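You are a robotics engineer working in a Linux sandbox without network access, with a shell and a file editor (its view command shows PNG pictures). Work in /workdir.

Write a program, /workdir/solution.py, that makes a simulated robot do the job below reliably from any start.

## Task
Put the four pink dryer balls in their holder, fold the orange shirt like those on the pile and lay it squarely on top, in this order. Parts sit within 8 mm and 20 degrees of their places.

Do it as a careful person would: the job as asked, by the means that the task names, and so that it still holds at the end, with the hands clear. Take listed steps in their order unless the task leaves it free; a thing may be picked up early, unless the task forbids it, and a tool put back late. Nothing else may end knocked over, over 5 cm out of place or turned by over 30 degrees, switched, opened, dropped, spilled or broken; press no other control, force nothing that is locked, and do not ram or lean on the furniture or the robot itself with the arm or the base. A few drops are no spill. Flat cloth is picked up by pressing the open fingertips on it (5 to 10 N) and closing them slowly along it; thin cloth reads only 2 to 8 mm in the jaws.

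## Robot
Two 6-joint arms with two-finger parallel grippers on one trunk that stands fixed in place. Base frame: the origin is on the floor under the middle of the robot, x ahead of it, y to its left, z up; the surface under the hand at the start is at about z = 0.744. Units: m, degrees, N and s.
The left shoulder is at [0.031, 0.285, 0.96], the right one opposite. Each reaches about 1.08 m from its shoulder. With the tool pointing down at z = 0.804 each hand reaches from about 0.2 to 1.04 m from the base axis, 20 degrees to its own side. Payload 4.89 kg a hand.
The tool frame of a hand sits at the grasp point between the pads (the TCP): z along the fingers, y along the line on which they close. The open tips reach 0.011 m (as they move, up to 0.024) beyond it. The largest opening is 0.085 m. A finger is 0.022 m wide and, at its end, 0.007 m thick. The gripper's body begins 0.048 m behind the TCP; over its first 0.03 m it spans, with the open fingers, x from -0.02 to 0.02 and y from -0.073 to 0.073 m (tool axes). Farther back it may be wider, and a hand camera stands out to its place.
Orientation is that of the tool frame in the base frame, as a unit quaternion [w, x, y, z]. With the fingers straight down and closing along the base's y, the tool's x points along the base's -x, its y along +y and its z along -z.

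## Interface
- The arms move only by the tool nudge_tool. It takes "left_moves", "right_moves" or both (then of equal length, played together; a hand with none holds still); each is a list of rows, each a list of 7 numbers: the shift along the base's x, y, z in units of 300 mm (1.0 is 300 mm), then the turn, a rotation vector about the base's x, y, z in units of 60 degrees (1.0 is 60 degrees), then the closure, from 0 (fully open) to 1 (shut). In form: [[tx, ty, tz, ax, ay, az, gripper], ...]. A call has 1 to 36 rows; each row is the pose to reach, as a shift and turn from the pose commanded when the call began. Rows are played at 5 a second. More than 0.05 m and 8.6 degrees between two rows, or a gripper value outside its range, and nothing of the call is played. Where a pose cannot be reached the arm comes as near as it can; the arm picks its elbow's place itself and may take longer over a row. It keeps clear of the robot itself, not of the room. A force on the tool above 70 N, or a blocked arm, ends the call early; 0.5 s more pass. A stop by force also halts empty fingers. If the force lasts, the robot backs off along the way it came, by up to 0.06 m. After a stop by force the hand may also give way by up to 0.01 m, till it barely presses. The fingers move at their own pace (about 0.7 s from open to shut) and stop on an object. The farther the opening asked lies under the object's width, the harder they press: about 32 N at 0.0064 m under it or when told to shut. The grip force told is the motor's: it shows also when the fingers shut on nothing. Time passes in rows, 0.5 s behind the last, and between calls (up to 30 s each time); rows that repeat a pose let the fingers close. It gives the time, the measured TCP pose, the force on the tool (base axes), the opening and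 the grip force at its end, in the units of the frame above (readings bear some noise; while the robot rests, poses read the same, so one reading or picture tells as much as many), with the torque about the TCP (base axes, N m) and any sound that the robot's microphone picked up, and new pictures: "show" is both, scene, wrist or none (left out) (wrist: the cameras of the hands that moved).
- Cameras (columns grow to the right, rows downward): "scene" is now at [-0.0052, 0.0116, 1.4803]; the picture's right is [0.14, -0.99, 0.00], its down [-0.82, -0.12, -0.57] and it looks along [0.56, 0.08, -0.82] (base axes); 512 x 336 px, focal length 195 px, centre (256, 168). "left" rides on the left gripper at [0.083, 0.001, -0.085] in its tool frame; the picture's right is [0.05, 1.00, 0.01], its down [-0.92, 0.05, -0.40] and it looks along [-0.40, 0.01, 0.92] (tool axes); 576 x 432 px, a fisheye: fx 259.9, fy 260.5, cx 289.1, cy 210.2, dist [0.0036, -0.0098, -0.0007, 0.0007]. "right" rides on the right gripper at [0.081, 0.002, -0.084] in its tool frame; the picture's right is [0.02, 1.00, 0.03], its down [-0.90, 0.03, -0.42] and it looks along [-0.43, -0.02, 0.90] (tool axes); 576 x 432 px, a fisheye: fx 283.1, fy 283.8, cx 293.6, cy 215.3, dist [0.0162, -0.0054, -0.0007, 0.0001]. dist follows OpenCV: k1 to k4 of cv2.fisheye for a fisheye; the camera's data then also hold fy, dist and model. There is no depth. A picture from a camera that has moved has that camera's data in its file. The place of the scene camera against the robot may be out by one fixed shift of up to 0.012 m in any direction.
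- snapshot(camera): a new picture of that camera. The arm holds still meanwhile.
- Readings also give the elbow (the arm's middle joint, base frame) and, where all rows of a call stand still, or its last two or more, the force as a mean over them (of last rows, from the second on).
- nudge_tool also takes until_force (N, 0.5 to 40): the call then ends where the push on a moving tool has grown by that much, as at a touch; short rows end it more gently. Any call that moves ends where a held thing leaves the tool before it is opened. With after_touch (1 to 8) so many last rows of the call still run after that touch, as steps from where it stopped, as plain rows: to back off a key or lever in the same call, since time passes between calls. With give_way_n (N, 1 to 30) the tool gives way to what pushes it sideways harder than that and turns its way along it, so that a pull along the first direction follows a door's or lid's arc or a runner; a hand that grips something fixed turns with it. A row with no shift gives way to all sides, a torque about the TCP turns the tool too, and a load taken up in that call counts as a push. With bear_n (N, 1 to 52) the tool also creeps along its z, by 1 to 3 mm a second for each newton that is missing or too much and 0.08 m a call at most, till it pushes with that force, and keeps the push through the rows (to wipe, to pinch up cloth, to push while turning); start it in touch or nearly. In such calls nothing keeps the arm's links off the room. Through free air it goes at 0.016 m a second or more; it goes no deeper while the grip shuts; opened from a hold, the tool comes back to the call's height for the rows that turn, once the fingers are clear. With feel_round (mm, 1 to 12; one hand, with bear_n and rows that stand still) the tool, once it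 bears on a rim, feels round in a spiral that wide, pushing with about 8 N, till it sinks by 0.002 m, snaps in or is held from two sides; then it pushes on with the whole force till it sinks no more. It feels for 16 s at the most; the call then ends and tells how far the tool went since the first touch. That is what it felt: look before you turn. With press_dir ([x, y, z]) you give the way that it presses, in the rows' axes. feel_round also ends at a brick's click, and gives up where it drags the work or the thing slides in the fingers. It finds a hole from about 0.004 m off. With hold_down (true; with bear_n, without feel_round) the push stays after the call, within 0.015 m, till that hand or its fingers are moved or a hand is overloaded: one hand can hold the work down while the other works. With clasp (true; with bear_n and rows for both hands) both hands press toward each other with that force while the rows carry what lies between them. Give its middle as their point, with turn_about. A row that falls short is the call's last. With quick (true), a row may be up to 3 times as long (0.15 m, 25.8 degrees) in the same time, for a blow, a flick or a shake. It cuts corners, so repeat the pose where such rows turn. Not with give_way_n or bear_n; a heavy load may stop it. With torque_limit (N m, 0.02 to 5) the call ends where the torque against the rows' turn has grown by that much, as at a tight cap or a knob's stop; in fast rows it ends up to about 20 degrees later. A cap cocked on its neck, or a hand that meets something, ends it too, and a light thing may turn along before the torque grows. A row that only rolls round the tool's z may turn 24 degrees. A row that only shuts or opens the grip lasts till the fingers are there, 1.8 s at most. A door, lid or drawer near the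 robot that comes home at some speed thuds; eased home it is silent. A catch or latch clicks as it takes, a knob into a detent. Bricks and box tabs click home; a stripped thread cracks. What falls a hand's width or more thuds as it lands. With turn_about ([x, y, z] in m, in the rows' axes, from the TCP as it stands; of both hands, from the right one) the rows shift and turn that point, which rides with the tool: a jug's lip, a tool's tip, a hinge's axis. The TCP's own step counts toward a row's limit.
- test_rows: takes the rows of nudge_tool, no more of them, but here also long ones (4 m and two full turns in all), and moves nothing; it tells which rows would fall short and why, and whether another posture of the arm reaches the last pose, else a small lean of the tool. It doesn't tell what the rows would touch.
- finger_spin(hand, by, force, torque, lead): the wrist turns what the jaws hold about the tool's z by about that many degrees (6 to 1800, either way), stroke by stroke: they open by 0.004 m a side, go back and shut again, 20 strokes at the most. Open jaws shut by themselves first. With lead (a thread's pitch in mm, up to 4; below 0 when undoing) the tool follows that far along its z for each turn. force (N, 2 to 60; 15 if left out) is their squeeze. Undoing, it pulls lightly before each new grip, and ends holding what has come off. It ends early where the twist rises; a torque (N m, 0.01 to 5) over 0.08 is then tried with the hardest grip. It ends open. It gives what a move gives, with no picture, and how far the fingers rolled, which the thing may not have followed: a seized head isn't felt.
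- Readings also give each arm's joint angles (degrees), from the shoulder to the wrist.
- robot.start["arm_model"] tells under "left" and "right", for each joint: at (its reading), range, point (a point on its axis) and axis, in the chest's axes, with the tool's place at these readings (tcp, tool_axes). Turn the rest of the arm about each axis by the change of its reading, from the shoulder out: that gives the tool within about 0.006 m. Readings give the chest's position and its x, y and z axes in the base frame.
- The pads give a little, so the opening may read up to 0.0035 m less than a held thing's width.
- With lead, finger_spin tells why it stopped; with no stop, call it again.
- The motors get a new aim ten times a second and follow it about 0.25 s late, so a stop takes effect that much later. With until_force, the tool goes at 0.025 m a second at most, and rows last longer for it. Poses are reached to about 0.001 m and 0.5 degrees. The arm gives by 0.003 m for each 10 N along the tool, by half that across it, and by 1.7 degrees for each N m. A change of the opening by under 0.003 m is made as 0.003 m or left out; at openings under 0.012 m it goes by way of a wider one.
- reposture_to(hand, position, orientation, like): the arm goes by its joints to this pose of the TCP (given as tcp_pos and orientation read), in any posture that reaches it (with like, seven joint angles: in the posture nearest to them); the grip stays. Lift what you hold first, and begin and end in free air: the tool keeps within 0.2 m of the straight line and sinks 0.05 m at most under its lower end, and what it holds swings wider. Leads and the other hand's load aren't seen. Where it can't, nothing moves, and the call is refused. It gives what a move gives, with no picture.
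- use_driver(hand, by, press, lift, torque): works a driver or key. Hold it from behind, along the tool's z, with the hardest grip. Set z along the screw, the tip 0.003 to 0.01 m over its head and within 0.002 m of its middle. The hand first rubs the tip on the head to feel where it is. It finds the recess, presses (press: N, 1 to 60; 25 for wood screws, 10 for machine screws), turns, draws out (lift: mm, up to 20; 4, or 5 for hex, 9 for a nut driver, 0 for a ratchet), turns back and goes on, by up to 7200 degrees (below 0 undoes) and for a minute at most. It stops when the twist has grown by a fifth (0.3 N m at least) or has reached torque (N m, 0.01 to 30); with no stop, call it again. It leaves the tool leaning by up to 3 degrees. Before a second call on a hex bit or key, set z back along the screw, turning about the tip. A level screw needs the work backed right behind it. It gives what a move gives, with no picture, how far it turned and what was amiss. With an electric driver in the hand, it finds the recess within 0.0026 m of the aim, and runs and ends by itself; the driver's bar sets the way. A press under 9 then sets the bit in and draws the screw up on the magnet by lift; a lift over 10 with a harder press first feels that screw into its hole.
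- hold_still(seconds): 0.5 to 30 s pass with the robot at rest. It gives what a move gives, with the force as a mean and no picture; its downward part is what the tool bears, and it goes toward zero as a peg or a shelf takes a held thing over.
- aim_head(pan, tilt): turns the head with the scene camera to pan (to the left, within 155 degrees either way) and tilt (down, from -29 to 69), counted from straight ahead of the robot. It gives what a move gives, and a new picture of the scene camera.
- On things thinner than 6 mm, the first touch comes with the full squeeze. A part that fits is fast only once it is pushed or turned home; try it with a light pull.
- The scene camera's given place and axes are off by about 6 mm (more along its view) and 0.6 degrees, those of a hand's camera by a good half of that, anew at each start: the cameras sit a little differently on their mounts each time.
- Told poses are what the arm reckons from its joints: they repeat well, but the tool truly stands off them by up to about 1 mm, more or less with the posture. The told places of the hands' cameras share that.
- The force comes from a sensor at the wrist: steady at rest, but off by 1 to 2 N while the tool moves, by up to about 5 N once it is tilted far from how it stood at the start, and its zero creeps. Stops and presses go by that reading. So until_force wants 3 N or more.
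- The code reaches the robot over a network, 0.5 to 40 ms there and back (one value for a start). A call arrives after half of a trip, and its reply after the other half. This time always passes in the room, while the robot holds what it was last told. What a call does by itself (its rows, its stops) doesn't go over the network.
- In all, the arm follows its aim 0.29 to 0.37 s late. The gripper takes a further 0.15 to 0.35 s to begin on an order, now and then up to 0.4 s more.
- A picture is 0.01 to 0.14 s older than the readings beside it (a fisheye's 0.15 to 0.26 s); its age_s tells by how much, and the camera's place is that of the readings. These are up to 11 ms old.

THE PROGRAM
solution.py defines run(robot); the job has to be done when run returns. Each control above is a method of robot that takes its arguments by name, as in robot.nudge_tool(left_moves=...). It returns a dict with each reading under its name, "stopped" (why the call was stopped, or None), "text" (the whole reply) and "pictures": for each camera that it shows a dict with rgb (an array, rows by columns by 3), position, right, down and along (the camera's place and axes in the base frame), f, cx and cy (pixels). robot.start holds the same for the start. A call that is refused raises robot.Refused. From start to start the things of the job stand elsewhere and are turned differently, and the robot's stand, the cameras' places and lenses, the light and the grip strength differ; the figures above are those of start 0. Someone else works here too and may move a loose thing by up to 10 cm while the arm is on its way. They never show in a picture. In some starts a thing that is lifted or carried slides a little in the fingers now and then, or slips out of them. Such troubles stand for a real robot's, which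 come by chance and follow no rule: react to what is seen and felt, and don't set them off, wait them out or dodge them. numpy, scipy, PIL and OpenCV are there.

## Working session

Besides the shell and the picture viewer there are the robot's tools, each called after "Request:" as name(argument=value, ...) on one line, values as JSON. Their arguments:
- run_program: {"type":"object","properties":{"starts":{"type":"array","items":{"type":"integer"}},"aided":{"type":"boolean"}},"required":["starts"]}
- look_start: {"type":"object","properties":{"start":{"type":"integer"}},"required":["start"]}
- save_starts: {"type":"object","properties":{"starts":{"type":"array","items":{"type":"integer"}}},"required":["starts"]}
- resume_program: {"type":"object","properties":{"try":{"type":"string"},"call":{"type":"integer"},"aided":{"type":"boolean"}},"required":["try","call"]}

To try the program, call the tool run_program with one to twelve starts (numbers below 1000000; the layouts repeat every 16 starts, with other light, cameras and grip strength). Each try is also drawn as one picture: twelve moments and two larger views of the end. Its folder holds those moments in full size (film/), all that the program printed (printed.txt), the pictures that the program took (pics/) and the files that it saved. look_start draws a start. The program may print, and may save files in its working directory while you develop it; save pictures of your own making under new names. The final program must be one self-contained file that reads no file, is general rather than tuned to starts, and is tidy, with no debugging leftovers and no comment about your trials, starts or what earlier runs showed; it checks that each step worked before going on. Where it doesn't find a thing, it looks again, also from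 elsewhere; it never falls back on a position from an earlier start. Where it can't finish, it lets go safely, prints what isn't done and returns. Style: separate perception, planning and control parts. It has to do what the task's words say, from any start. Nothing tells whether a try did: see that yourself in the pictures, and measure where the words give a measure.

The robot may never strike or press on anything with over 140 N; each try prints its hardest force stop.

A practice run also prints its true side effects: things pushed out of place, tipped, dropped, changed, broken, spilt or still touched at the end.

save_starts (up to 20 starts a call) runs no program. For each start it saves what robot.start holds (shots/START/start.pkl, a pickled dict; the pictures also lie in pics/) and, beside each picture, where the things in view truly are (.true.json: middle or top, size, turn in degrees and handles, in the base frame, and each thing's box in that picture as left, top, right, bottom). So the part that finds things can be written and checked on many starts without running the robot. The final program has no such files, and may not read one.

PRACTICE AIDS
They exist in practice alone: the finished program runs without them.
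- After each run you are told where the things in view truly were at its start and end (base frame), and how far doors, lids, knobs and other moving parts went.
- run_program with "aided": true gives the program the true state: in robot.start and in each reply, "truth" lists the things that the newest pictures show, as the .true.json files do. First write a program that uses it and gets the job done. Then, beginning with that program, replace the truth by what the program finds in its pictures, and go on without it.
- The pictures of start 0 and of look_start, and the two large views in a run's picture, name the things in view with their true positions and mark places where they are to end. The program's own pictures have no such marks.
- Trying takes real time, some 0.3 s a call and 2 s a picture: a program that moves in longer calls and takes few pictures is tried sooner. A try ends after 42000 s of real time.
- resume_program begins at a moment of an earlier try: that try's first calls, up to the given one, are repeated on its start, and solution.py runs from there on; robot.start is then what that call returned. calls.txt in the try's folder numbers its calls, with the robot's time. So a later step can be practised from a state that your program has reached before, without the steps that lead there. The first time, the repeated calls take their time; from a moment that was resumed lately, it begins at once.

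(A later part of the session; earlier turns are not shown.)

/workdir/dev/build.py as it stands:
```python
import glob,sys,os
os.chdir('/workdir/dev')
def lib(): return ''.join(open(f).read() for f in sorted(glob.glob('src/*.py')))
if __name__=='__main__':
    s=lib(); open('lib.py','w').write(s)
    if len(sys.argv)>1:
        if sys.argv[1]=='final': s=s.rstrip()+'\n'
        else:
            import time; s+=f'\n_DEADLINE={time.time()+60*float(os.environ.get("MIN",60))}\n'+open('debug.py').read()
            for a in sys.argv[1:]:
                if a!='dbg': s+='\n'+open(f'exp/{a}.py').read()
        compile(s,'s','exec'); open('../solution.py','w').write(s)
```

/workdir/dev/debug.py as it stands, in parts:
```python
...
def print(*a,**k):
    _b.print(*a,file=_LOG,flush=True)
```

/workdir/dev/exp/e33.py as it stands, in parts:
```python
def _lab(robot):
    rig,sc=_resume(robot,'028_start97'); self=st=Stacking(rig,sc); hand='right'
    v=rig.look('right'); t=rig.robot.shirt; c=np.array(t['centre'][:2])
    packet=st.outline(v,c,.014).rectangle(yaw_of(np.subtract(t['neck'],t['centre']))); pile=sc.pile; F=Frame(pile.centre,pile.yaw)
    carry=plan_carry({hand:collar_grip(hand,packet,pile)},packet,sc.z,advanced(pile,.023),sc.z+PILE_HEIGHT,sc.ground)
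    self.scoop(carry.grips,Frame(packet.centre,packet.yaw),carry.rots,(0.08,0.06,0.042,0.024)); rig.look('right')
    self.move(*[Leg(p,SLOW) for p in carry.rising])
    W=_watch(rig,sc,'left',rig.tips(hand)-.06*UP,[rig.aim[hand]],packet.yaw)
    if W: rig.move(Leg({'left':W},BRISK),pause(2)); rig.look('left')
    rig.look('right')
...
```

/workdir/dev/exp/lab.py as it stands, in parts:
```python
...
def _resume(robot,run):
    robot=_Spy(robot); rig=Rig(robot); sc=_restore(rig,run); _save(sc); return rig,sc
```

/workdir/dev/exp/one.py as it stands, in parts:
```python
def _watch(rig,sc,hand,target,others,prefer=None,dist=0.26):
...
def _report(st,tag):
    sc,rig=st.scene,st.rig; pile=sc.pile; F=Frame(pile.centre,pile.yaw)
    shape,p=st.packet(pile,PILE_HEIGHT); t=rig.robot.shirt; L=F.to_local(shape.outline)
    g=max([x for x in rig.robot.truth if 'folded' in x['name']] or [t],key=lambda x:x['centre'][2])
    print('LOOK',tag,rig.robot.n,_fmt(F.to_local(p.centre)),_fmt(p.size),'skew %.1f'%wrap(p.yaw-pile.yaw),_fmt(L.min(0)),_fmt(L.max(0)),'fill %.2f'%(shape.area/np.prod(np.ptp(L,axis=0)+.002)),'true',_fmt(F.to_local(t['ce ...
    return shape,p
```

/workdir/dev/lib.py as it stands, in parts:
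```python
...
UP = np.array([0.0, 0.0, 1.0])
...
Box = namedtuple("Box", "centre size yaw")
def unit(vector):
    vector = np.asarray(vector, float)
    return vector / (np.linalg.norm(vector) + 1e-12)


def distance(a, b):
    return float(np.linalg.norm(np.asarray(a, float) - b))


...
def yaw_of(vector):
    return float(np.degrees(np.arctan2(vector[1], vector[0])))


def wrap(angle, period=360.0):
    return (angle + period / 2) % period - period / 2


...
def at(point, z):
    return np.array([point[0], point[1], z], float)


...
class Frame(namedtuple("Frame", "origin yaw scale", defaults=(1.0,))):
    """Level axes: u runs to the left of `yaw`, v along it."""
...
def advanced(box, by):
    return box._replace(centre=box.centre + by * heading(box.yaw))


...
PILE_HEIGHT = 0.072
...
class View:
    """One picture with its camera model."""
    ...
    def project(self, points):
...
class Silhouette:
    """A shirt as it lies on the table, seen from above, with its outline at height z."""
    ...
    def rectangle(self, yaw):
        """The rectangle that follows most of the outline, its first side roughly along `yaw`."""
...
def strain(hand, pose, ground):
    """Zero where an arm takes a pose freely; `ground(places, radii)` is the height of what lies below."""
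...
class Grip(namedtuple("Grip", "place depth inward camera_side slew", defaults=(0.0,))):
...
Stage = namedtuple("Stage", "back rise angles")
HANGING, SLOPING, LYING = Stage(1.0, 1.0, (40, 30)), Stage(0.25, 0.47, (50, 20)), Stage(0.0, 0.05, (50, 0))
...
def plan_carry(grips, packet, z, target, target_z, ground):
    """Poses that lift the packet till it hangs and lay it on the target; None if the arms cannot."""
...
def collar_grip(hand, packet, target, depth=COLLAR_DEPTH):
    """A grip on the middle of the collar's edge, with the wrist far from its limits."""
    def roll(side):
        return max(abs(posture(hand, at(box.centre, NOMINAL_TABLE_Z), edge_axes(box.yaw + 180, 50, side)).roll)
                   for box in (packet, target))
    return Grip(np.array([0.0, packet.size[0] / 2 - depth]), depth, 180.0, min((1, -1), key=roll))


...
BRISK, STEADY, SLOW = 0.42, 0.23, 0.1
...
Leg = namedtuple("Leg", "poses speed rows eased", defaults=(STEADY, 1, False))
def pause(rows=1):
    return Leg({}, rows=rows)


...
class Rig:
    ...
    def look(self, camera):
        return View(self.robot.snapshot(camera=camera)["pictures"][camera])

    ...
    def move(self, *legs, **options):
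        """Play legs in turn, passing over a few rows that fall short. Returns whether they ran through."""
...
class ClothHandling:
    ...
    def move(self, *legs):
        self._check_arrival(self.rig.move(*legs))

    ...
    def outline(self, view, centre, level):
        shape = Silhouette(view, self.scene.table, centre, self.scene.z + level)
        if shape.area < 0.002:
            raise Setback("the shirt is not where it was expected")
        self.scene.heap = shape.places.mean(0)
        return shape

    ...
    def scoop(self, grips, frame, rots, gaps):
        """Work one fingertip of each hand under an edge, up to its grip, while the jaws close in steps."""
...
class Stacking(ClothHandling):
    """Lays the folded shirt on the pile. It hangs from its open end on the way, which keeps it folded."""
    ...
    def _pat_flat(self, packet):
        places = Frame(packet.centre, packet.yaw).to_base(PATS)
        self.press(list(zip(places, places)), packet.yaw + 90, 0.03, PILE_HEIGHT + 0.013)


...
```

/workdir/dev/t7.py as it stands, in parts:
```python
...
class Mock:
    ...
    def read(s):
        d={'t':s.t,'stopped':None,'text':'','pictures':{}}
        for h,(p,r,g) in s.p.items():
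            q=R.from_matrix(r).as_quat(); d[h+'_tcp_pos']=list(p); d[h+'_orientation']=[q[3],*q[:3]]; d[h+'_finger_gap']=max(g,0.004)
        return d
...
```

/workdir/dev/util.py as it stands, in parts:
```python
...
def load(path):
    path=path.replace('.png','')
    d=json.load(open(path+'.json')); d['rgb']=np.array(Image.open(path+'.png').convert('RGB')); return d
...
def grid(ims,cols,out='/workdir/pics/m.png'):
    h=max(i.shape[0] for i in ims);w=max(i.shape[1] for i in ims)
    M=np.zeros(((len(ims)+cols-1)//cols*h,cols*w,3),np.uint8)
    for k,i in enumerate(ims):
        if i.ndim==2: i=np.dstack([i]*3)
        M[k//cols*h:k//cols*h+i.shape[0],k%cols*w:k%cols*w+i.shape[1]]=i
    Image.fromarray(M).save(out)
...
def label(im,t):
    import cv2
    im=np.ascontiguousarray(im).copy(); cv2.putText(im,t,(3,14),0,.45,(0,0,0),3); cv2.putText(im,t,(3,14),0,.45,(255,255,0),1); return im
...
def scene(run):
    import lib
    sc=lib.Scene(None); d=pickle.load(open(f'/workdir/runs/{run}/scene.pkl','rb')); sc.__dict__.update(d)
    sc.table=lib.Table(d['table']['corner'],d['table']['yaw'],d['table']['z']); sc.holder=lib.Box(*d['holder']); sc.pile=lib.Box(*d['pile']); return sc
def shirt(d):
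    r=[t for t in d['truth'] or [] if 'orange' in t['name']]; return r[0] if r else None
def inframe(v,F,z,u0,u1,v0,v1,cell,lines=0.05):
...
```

View /workdir/pics/m.png

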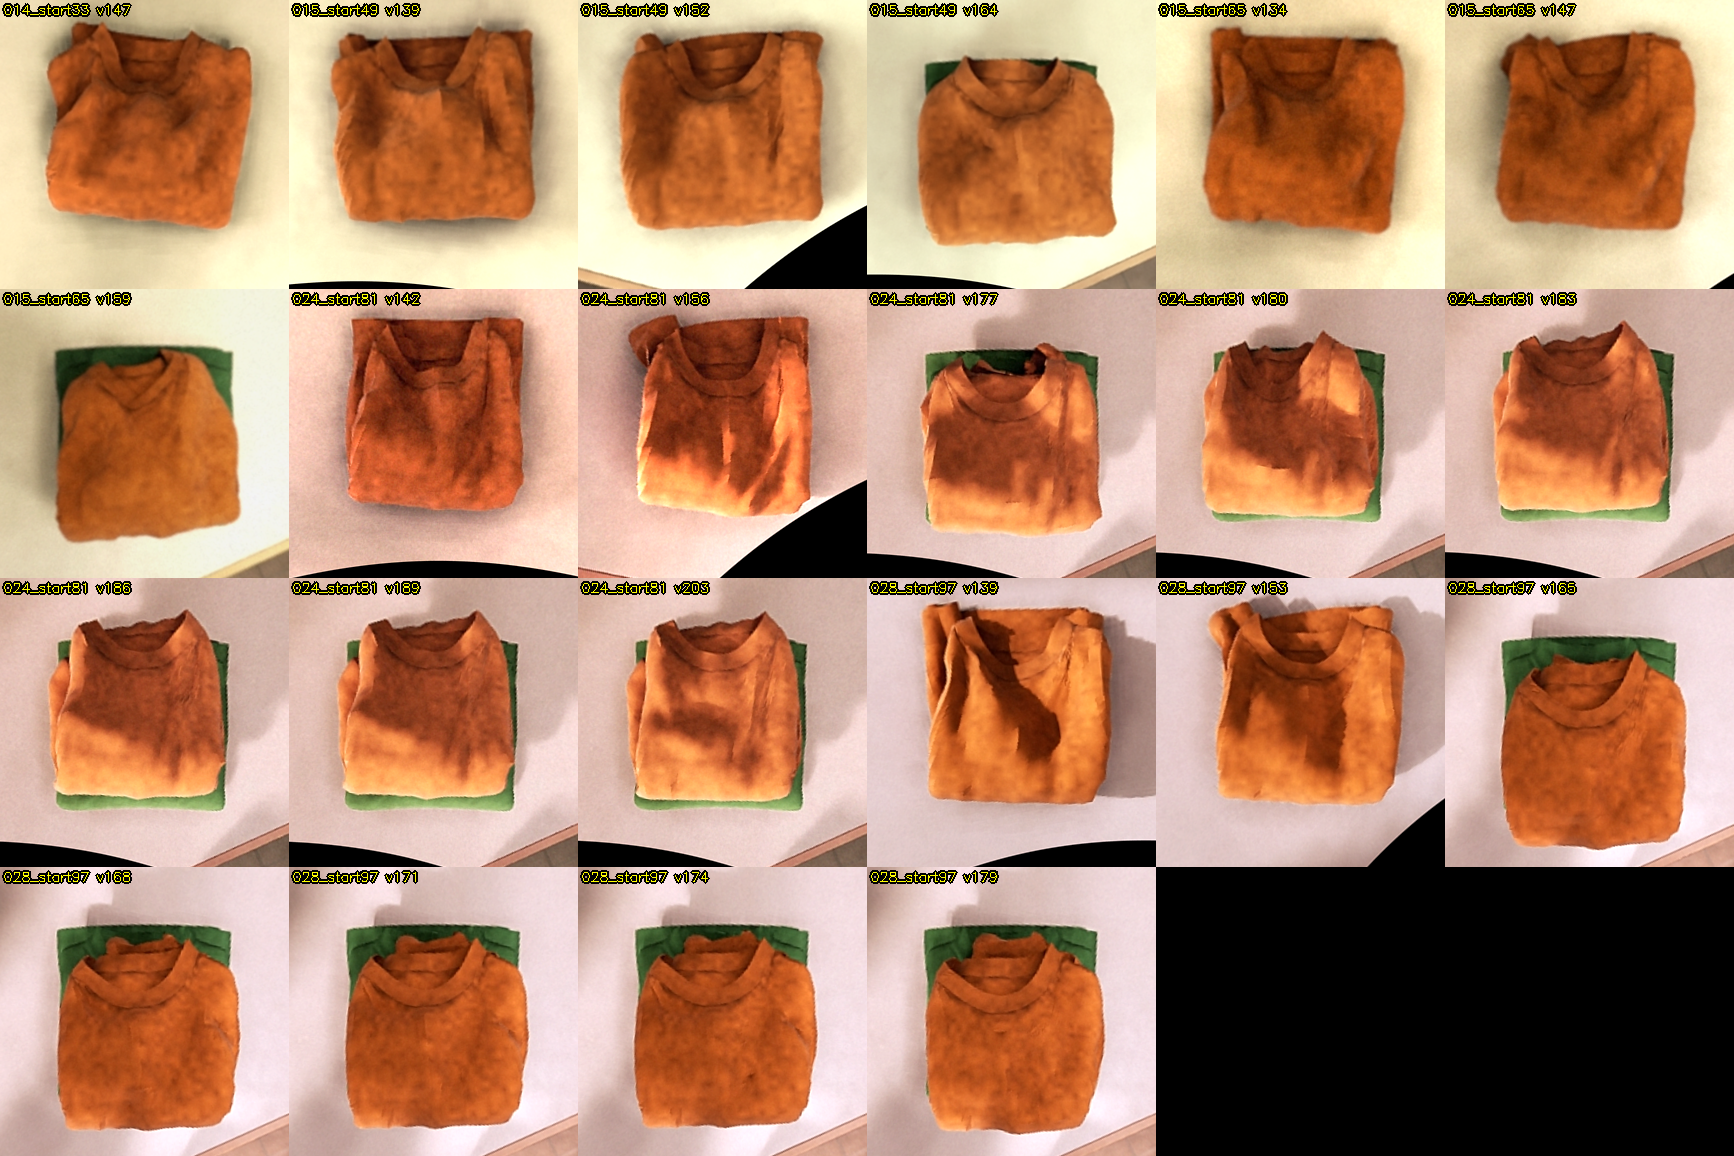

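```bash
cd /workdir/dev && cat > t32.py <<'E'
"upright virtual pinhole views toward the shirt"
import cv2,sys,glob,os; from util import *; from lib import *
ims=[]
for r in sys.argv[1:]:
  r=glob.glob(f'/workdir/runs/{r}_*')[0].split('/')[-1]; sc=scene(r); t=None
  for f in pk(r):
    d=pv(f); t=shirt(d) or t; v=View(d['pic']); c=np.array(t['centre']); a=unit(c-v.pos); D=distance(c,v.pos)
    if a[2]<-.9 and D>.2:
        on=distance(c[:2],sc.pile.centre)<.1
        F=Frame(sc.pile.centre,sc.pile.yaw) if on else Frame(c[:2],yaw_of(np.subtract(t['neck'],c)))
        im,_=inframe(v,F,sc.z+.014+.073*on,-.13,.13,-.13,.13,.26/320,0)
    else:
        if D<.22 and os.environ.get('NEAR')=='0': continue
        R=unit(np.cross(a,UP)); W=np.cross(a,R); s=np.linspace(-.14,.14,320)
        P=c+s[None,:,None]*R+s[:,None,None]*W
        im=cv2.remap(v.rgb,v.project(P).astype(np.float32),None,cv2.INTER_CUBIC); im=np.clip(im*(235/np.percentile(im,97)),0,255).astype(np.uint8)
    ims.append(label(im[:320,:320],r[:3]+' '+os.path.basename(f)[:-4]))
grid(ims,5)
E
python3 t32.py 033
```

```text
(no output)
```

View /workdir/pics/m.png

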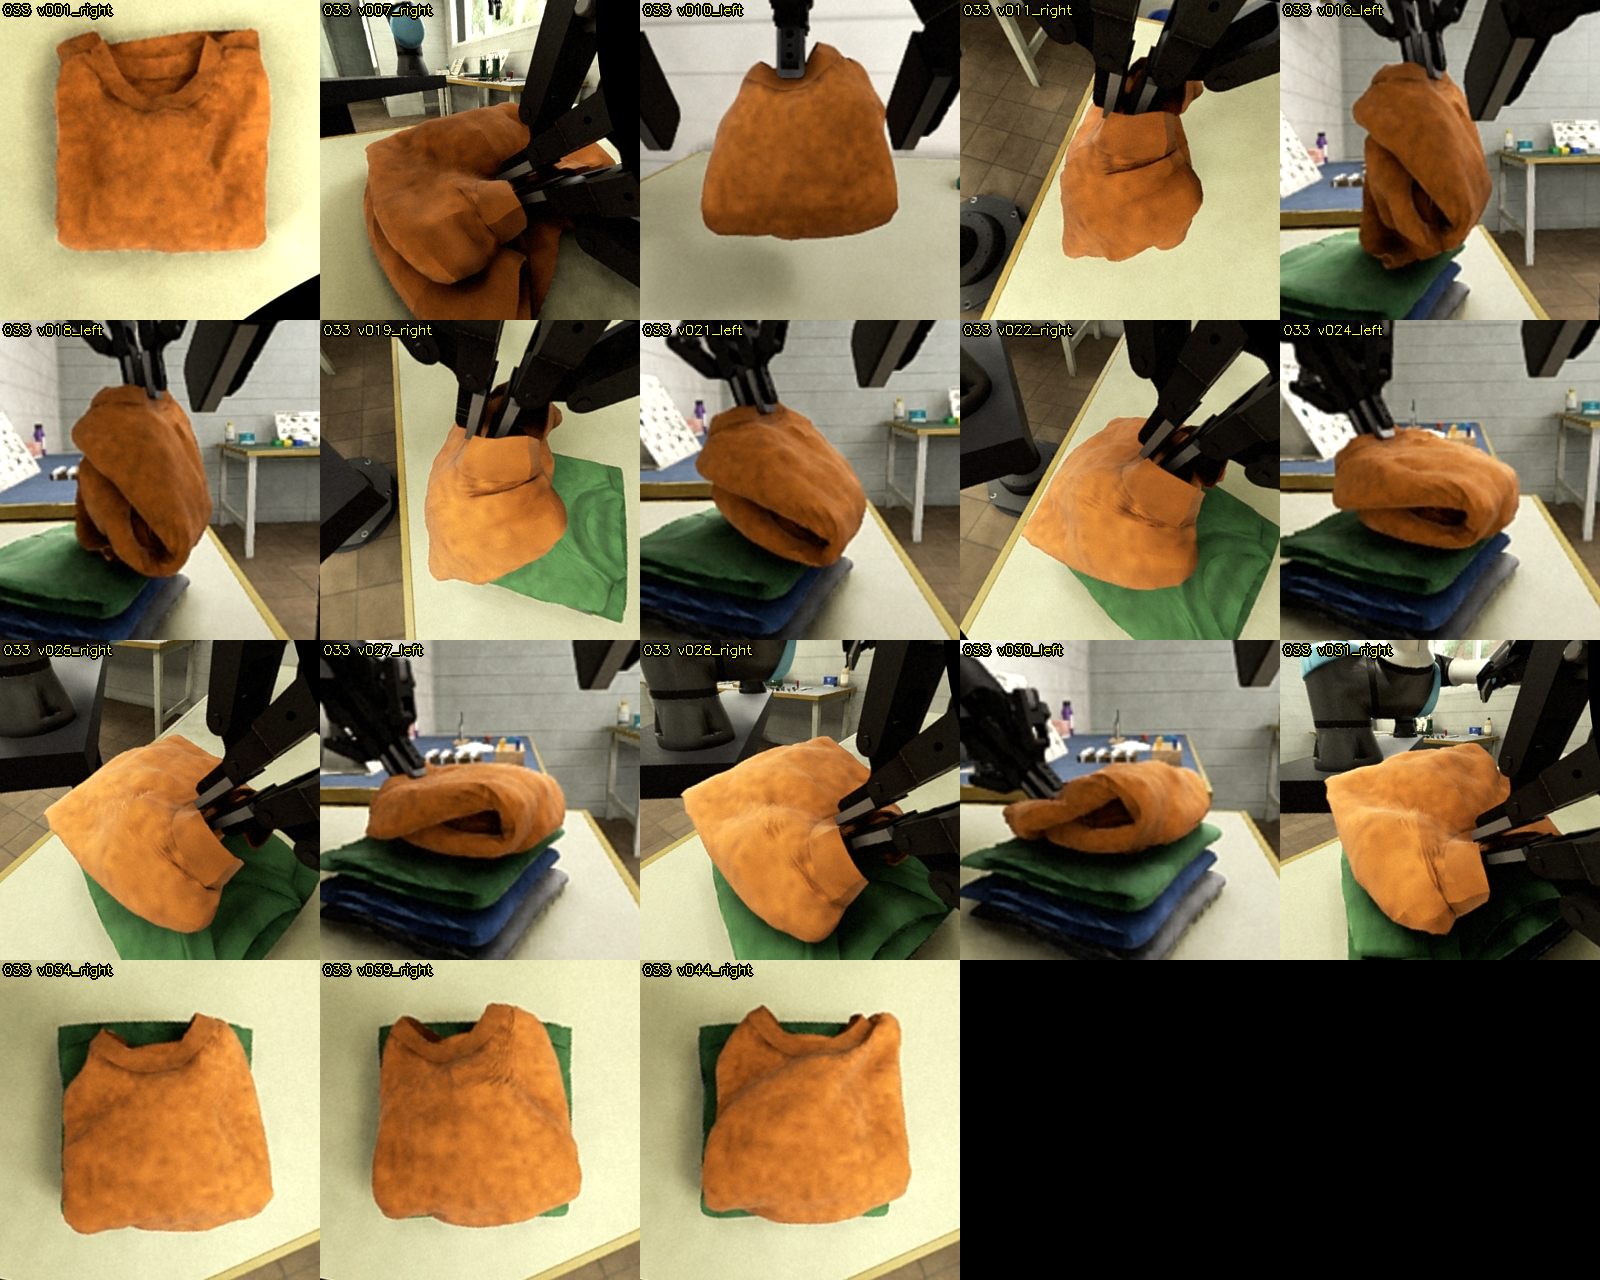

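```bash
cd /workdir/dev && cat >> exp/one.py <<'E'
def _turned(b,k): return Box(b.centre,np.roll(b.size,k),wrap(b.yaw+90*k))
def _try(robot,plan,run='028_start97'):
    rig,sc=_resume(robot,run); self=st=Stacking(rig,sc); hand='right'
    v=rig.look('right'); t=rig.robot.shirt; c=np.array(t['centre'][:2])
    packet=st.outline(v,c,.014).rectangle(yaw_of(np.subtract(t['neck'],t['centre']))); pile=sc.pile
    carry,box=plan(sc,packet)
    self.scoop(carry.grips,Frame(box.centre,box.yaw),carry.rots,(0.08,0.065,0.05,0.035)); rig.look('right')
    self.move(*[Leg(p,SLOW) for p in carry.rising])
    self.move(*[Leg(p) for p in carry.crossing],pause(1))
    W=_watch(rig,sc,'left',at(pile.centre,sc.z+.12),[p[hand] for p in carry.laying])
    if W: rig.move(Leg({'left':W},BRISK),pause(2)); rig.look('left')
    for p in carry.laying:
        self.move(Leg(p,.08)); rig.look('left'); rig.look('right')
    o,w,r=carry.leaving
    self.move(Leg(o,.03),pause(1),Leg(w,.06),Leg(r,.15)); rig.look('left')
    _report(st,'laid'); return st
E
cat > exp/e34.py <<'E'
HANGING=Stage(0.8,1.0,(60,0)); SLOPING=Stage(0.25,0.47,(60,0))
def _plan(sc,packet,k=-1,depth=.052):
    a,b=_turned(packet,k),_turned(sc.pile,k)
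    return plan_carry({'right':collar_grip('right',a,b,depth)},a,sc.z,advanced(b,.006),sc.z+PILE_HEIGHT,sc.ground),a
def _lab(robot): _try(robot,_plan)
E
cat > t31.py <<'E'
import sys; from util import *; import lib
exec(open('lib.py').read()); exec(open('exp/one.py').read()); exec(open(f'exp/{sys.argv[1]}.py').read())
sc=scene('028_start97'); v=View(load('../runs/032_start113/pics/188_right')); sh=Silhouette(v,sc.table,v.pos[:2],sc.z+.014)
packet=sh.rectangle(-45); hand='right'; pile=sc.pile
for a in [()]+[(int(k),) for k in sys.argv[2:]]:
    carry,box=_plan(sc,packet,*a); print(a,carry and carry.grips)
    if not carry: continue
    for p in carry.rising+carry.laying+carry.leaving: print(p[hand].pos.round(3),np.degrees(np.arcsin(p[hand].rot[2,1::-1])).round(),strain(hand,p[hand],sc.ground))
    _watch(None,sc,'left',at(pile.centre,sc.z+.12),[p[hand] for p in carry.laying])
E
python3 t31.py e34 1 2; MIN=120 python3 build.py pre full lab labrun one e34
```

```text
() {'right': Grip(place=array([0.        , 0.03274278]), depth=0.052, inward=180.0, camera_side=1, slew=0.0)}
[ 0.701 -0.259  0.813] [60.  0.] 0.0
[ 0.736 -0.205  0.972] [60.  0.] 0.0
[ 0.305 -0.721  0.947] [60.  0.] 0.0
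[ 0.248 -0.751  0.885] [60.  0.] 0.0
[ 0.226 -0.763  0.838] [50.  0.] 0.0
[ 0.224 -0.764  0.849] [50.  0.] 0.0
[ 0.178 -0.788  0.858] [50.  0.] 0.0
[ 0.175 -0.79   0.912] [50.  0.] 0.0
WATCH (-120, np.float64(0.3500000000000001))
(1,) {'right': Grip(place=array([0.        , 0.03274278]), depth=0.052, inward=180.0, camera_side=-1, slew=0.0)}
[ 0.722 -0.227  0.813] [-60.   0.] 0.0
[ 0.686 -0.281  0.972] [-60.   0.] 0.0
[ 0.236 -0.758  0.947] [-60.   0.] 0.0
[ 0.293 -0.727  0.885] [-60.   0.] 0.0
[ 0.315 -0.716  0.838] [-50.   0.] 0.0
[ 0.317 -0.715  0.849] [-50.   0.] 0.0
[ 0.363 -0.69   0.858] [-50.   0.] 0.0
[ 0.366 -0.688  0.912] [-50.   0.] 0.0
WATCH (-110, np.float64(0.41000000000000014))
(2,) {'right': Grip(place=array([0.        , 0.03501198]), depth=0.052, inward=180.0, camera_side=-1, slew=0.0)}
[ 0.698 -0.234  0.818] [-50.   0.] 0.0
[ 0.754 -0.271  0.979] [-50.   0.] 0.0
[ 0.294 -0.783  0.956] [-40.   0.] 0.0
[ 0.267 -0.732  0.892] [-20.   0.] 0.0
[ 0.248 -0.697  0.84 ] [10.  0.] 0.0
[ 0.236 -0.674  0.842] [10.  0.] 0.0
[ 0.212 -0.628  0.851] [10.  0.] 0.0
[ 0.21  -0.624  0.905] [10.  0.] 0.0
WATCH (-110, np.float64(0.32000000000000006))
```

Request:
resume_program(try="032_start113", call=155, aided=true)

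```text
start 113: the program ran to its end; ended at 394 s after 25 calls; force stops 0; side effects: none; picture: runs/034_start113/film.png
truly, at the start (base frame, m): ball holder middle [0.713, -0.719, 0.749], turned 107.0 degrees; dryer ball middle [0.573, -0.56, 0.761], turned -115.0 degrees; dryer ball middle [0.373, -0.556, 0.761], turned 138.0 degrees; dryer ball middle [0.481, -0.599, 0.761], turned -22.0 degrees; dryer ball middle [0.409, -0.36, 0.761], turned -51.0 degrees; orange toddler shirt middle [0.709, -0.17, 0.76], its own corners (two of the hem, then the upper outer ends) [[0.644, -0.11, 0.738], [0.707, -0.07, 0.739], [0.787, -0.132, 0.739], [0.717, -0.237, 0.738]], the middle of its top edge [0.796, -0.181, 0.752], 20% lying open; folded toddler shirt middle [0.274, -0.743, 0.796]; folded toddler shirt middle [0.28, -0.741, 0.772]; folded toddler shirt middle [0.271, -0.739, 0.748]
truly, at the end (base frame, m): ball holder middle [0.713, -0.719, 0.749], turned 107.0 degrees; dryer ball middle [0.753, -0.735, 0.765], turned -120.0 degrees; dryer ball middle [0.695, -0.758, 0.765], turned -177.0 degrees; dryer ball middle [0.736, -0.686, 0.765], turned -13.0 degrees; dryer ball middle [0.68, -0.702, 0.765], turned -66.0 degrees; orange toddler shirt middle [0.278, -0.722, 0.826], its own corners (two of the hem, then the upper outer ends) [[0.293, -0.688, 0.816], [0.27, -0.778, 0.828], [0.268, -0.766, 0.829], [0.291, -0.758, 0.828]], the middle of its top edge [0.303, -0.791, 0.821], 19% lying open; folded toddler shirt middle [0.273, -0.743, 0.795]; folded toddler shirt middle [0.28, -0.741, 0.771]; folded toddler shirt middle [0.271, -0.739, 0.748]
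```

```bash
cd /workdir/dev; grep -v "   >" ../runs/034_start113/log.txt | cut -c1-230; python3 t32.py 034
```

```text
[2] scoop<_try<_lab rows=10q dt=3.1 t=353.0 real=8 cpu=0.3 l:[0.42,0.58,1.036] F[0.5,-0.3,-0.5] g84.7 r:[0.673,-0.303,0.78] F[-1.7,0.9,0.7] g81.1 
[3] scoop<_try<_lab rows=3 dt=1.7 t=354.7 real=22 r:[0.679,-0.293,0.777] F[-2.3,-0.5,0.1] g65.2 
[4] scoop<_try<_lab rows=3 dt=1.7 t=356.4 real=40 r:[0.686,-0.282,0.774] F[-2.0,-0.4,0.0] g50.3 
[5] scoop<_try<_lab rows=3 dt=6.1 t=362.5 real=112 r:[0.693,-0.271,0.77] F[-1.2,-0.4,-0.9] g33.6 
[6] scoop<_try<_lab rows=1 dt=1.9 t=364.4 real=141 r:[0.693,-0.272,0.77] F[-1.2,-0.5,0.3] g8.0 
[8] _try<_lab<run rows=13 dt=3.4 t=367.8 real=199 r:[0.736,-0.205,0.972] F[-1.7,-0.4,-2.5] g8.0 
[9] _try<_lab<run rows=36 dt=7.9 t=375.7 real=319 r:[0.327,-0.695,0.973] F[-0.7,0.7,-1.1] g8.0 
[10] _try<_lab<run rows=7 dt=2.1 t=377.8 real=359 r:[0.306,-0.722,0.973] F[-0.9,0.5,-1.3] g8.0 
WATCH (-120, np.float64(0.3500000000000001))
[11] _try<_lab<run rows=16q dt=4.1 t=381.9 real=437 l:[0.387,-0.537,0.934] F[-2.0,3.2,-6.8] g84.7 
[13] _try<_lab<run rows=2 dt=1.1 t=383.0 real=460 r:[0.306,-0.721,0.948] F[-0.7,0.6,-1.2] g8.0 
[16] _try<_lab<run rows=6 dt=2.1 t=385.1 real=499 r:[0.248,-0.751,0.885] F[-0.5,0.3,-1.3] g8.0 
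[19] _try<_lab<run rows=4 dt=1.6 t=386.7 real=530 r:[0.226,-0.763,0.839] F[-0.1,0.8,0.6] g8.0 
[22] _try<_lab<run rows=10 dt=2.8 t=389.5 real=559 r:[0.175,-0.79,0.912] F[-0.5,0.4,-0.8] g35.9 
[24] view<packet<_report rows=16q dt=4.1 t=393.6 real=562 l:[0.419,0.579,1.035] F[0.4,-0.4,-0.6] g84.7 r:[0.282,-0.792,1.005] F[-0.1,0.4,0.0] g85.1 
LOOK laid 25 (0.014,-0.003) (0.148,0.186) skew 8.5 (-0.083,-0.086) (0.120,0.078) fill 0.78 true (0.015,-0.012) top 0.054 pile (0.000,0.005) [[-73.0, -53.0], [77.0, -79.0], [113.0, 63.0], [-67.0, 70.0]]
```

View /workdir/pics/m.png

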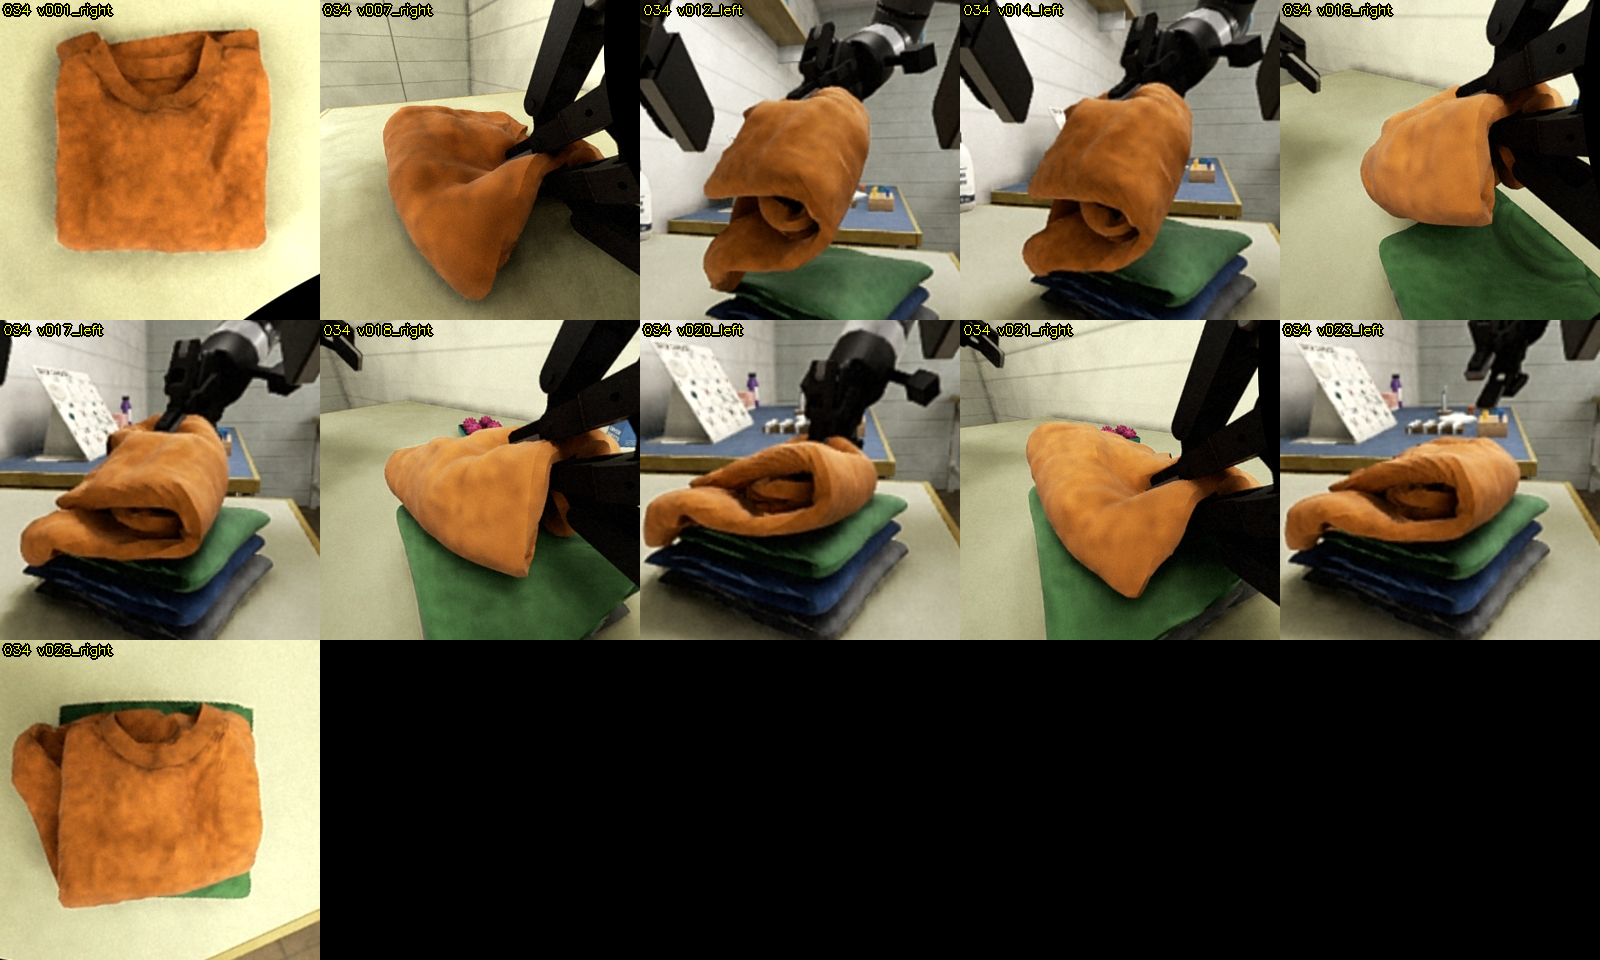

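```bash
cd /workdir/dev && cat > exp/e35.py <<'E'
HANGING=Stage(0.8,1.0,(60,-10)); SLOPING=Stage(0.15,0.47,(60,0))
def _plan(sc,packet,k=0,depth=.056):
    a,b=_turned(packet,k),_turned(sc.pile,k)
    return plan_carry({'right':collar_grip('right',a,b,depth)},a,sc.z,advanced(b,.016),sc.z+PILE_HEIGHT,sc.ground),a
def _lab(robot): _try(robot,_plan)
E
python3 t31.py e35; MIN=120 python3 build.py pre full lab labrun one e35
```

```text
() {'right': Grip(place=array([0.        , 0.03101198]), depth=0.056, inward=180.0, camera_side=1, slew=0.0)}
[ 0.735 -0.259  0.813] [60.  0.] 0.0
[ 0.674 -0.218  0.97 ] [70.  0.] 0.0
[ 0.257 -0.714  0.945] [70.  0.] 0.0
[ 0.292 -0.779  0.885] [60.  0.] 0.0
[ 0.298 -0.791  0.838] [50.  0.] 0.0
[ 0.299 -0.793  0.849] [50.  0.] 0.0
[ 0.325 -0.842  0.858] [50.  0.] 0.0
[ 0.327 -0.846  0.912] [50.  0.] 0.0
WATCH (-110, np.float64(0.32000000000000006))
```

Request:
resume_program(try="032_start113", call=155, aided=true)

```text
start 113: the program ran to its end; ended at 393 s after 25 calls; force stops 0; side effects: none; picture: runs/035_start113/film.png
truly, at the start (base frame, m): ball holder middle [0.713, -0.719, 0.749], turned 107.0 degrees; dryer ball middle [0.573, -0.56, 0.761], turned -115.0 degrees; dryer ball middle [0.373, -0.556, 0.761], turned 138.0 degrees; dryer ball middle [0.481, -0.599, 0.761], turned -22.0 degrees; dryer ball middle [0.409, -0.36, 0.761], turned -51.0 degrees; orange toddler shirt middle [0.709, -0.17, 0.76], its own corners (two of the hem, then the upper outer ends) [[0.644, -0.11, 0.738], [0.707, -0.07, 0.739], [0.787, -0.132, 0.739], [0.717, -0.237, 0.738]], the middle of its top edge [0.796, -0.181, 0.752], 20% lying open; folded toddler shirt middle [0.274, -0.743, 0.796]; folded toddler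 shirt middle [0.28, -0.741, 0.772]; folded toddler shirt middle [0.271, -0.739, 0.748]
truly, at the end (base frame, m): ball holder middle [0.713, -0.719, 0.749], turned 107.0 degrees; dryer ball middle [0.753, -0.735, 0.765], turned -120.0 degrees; dryer ball middle [0.695, -0.758, 0.765], turned -177.0 degrees; dryer ball middle [0.736, -0.686, 0.765], turned -13.0 degrees; dryer ball middle [0.68, -0.702, 0.765], turned -66.0 degrees; orange toddler shirt middle [0.268, -0.734, 0.827], its own corners (two of the hem, then the upper outer ends) [[0.278, -0.703, 0.818], [0.257, -0.783, 0.835], [0.26, -0.772, 0.842], [0.299, -0.771, 0.835]], the middle of its top edge [0.296, -0.787, 0.834], 17% lying open; folded toddler shirt middle [0.274, -0.743, 0.796]; folded toddler shirt middle [0.28, -0.741, 0.772]; folded toddler shirt middle [0.271, -0.739, 0.748]
```

```bash
cd /workdir/dev; grep "LOOK\|Error\|STOP\|TEXT" ../runs/035_start113/log.txt | cut -c1-260; python3 t32.py 035
```

```text
LOOK laid 25 (-0.002,0.000) (0.147,0.164) skew 3.5 (-0.089,-0.080) (0.080,0.087) fill 0.82 true (0.000,-0.006) top 0.049 pile (0.001,0.005) [[-84.0, -62.0], [67.0, -74.0], [67.0, 61.0], [-60.0, 76.0]]
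```

View /workdir/pics/m.png

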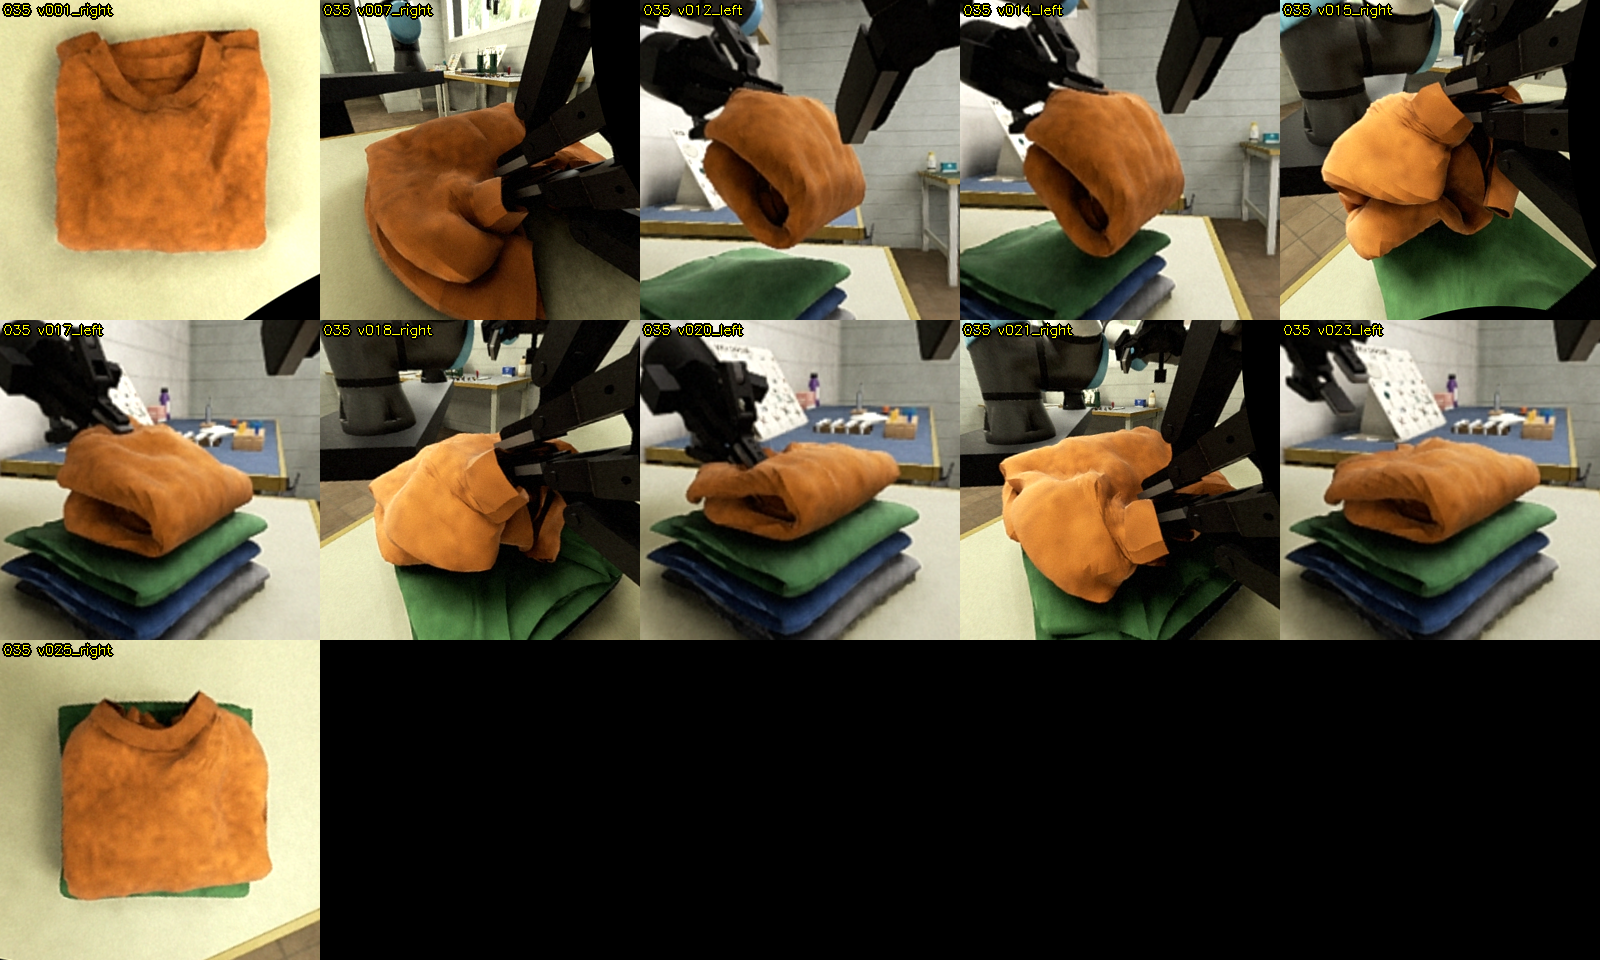

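```bash
cd /workdir/dev && cat > exp/e36.py <<'E'
HANGING=Stage(0.55,0.9,(60,-30)); SLOPING=Stage(-0.13,0.42,(60,-10))
def _plan(sc,packet,k=0,depth=.056):
    a,b=_turned(packet,k),_turned(sc.pile,k)
    return plan_carry({'right':collar_grip('right',a,b,depth)},a,sc.z,advanced(b,.012),sc.z+PILE_HEIGHT,sc.ground),a
def _lab(robot):
    st=_try(robot,_plan); st._pat_flat(st.packet(st.scene.pile,PILE_HEIGHT)[1]); _report(st,'patted')
E
python3 t31.py e36; MIN=120 python3 build.py pre full lab labrun one e36
```

```text
() {'right': Grip(place=array([0.        , 0.03101198]), depth=0.056, inward=180.0, camera_side=1, slew=0.0)}
[ 0.76  -0.275  0.81 ] [50.  0.] 0.0
[ 0.699 -0.235  0.958] [70.  0.] 0.0
[ 0.272 -0.741  0.925] [90.  0.] 0.0
[ 0.307 -0.808  0.876] [70.  0.] 0.0
[ 0.296 -0.787  0.838] [50.  0.] 0.0
[ 0.297 -0.789  0.849] [50.  0.] 0.0
[ 0.323 -0.839  0.858] [50.  0.] 0.0
[ 0.325 -0.842  0.912] [50.  0.] 0.0
WATCH (-120, np.float64(0.3500000000000001))
```

Request:
resume_program(try="032_start113", call=155, aided=true)

```text
start 113: the program ran to its end; ended at 416 s after 32 calls; force stops 0; side effects: none; picture: runs/036_start113/film.png
truly, at the start (base frame, m): ball holder middle [0.713, -0.719, 0.749], turned 107.0 degrees; dryer ball middle [0.573, -0.56, 0.761], turned -115.0 degrees; dryer ball middle [0.373, -0.556, 0.761], turned 138.0 degrees; dryer ball middle [0.481, -0.599, 0.761], turned -22.0 degrees; dryer ball middle [0.409, -0.36, 0.761], turned -51.0 degrees; orange toddler shirt middle [0.709, -0.17, 0.76], its own corners (two of the hem, then the upper outer ends) [[0.644, -0.11, 0.738], [0.707, -0.07, 0.739], [0.787, -0.132, 0.739], [0.717, -0.237, 0.738]], the middle of its top edge [0.796, -0.181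, 0.752], 20% lying open; folded toddler shirt middle [0.274, -0.743, 0.796]; folded toddler shirt middle [0.28, -0.741, 0.772]; folded toddler shirt middle [0.271, -0.739, 0.748]
truly, at the end (base frame, m): ball holder middle [0.713, -0.719, 0.749], turned 107.0 degrees; dryer ball middle [0.753, -0.735, 0.765], turned -120.0 degrees; dryer ball middle [0.695, -0.758, 0.765], turned -177.0 degrees; dryer ball middle [0.736, -0.686, 0.765], turned -13.0 degrees; dryer ball middle [0.68, -0.702, 0.765], turned -66.0 degrees; orange toddler shirt middle [0.284, -0.706, 0.817], its own corners (two of the hem, then the upper outer ends) [[0.295, -0.68, 0.806], [0.255, -0.768, 0.817], [0.251, -0.747, 0.824], [0.294, -0.765, 0.829]], the middle of its top edge [0.297, -0.786, 0.828], 20% lying open; folded toddler shirt middle [0.273, -0.742, 0.793]; folded toddler shirt middle [0.279, -0.741, 0.771]; folded toddler shirt middle [0.271, -0.739, 0.748]
```

```bash
cd /workdir/dev; grep "LOOK\|Error\|STOP\|TEXT" ../runs/036_start113/log.txt | cut -c1-260; python3 t32.py 036
```

```text
LOOK laid 25 (0.019,-0.015) (0.164,0.152) skew -10.5 (-0.065,-0.104) (0.110,0.074) fill 0.76 true (0.025,-0.020) top 0.059 pile (0.000,0.005) [[-40.0, -73.0], [95.0, -86.0], [59.0, 74.0], [-63.0, 52.0]]
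LOOK patted 32 (0.017,-0.016) (0.168,0.153) skew -13.2 (-0.069,-0.102) (0.108,0.080) fill 0.76 true (0.027,-0.023) top 0.037 pile (0.001,0.004) [[-39.0, -79.0], [107.0, -73.0], [65.0, 79.0], [-64.0, 55.0]]
```

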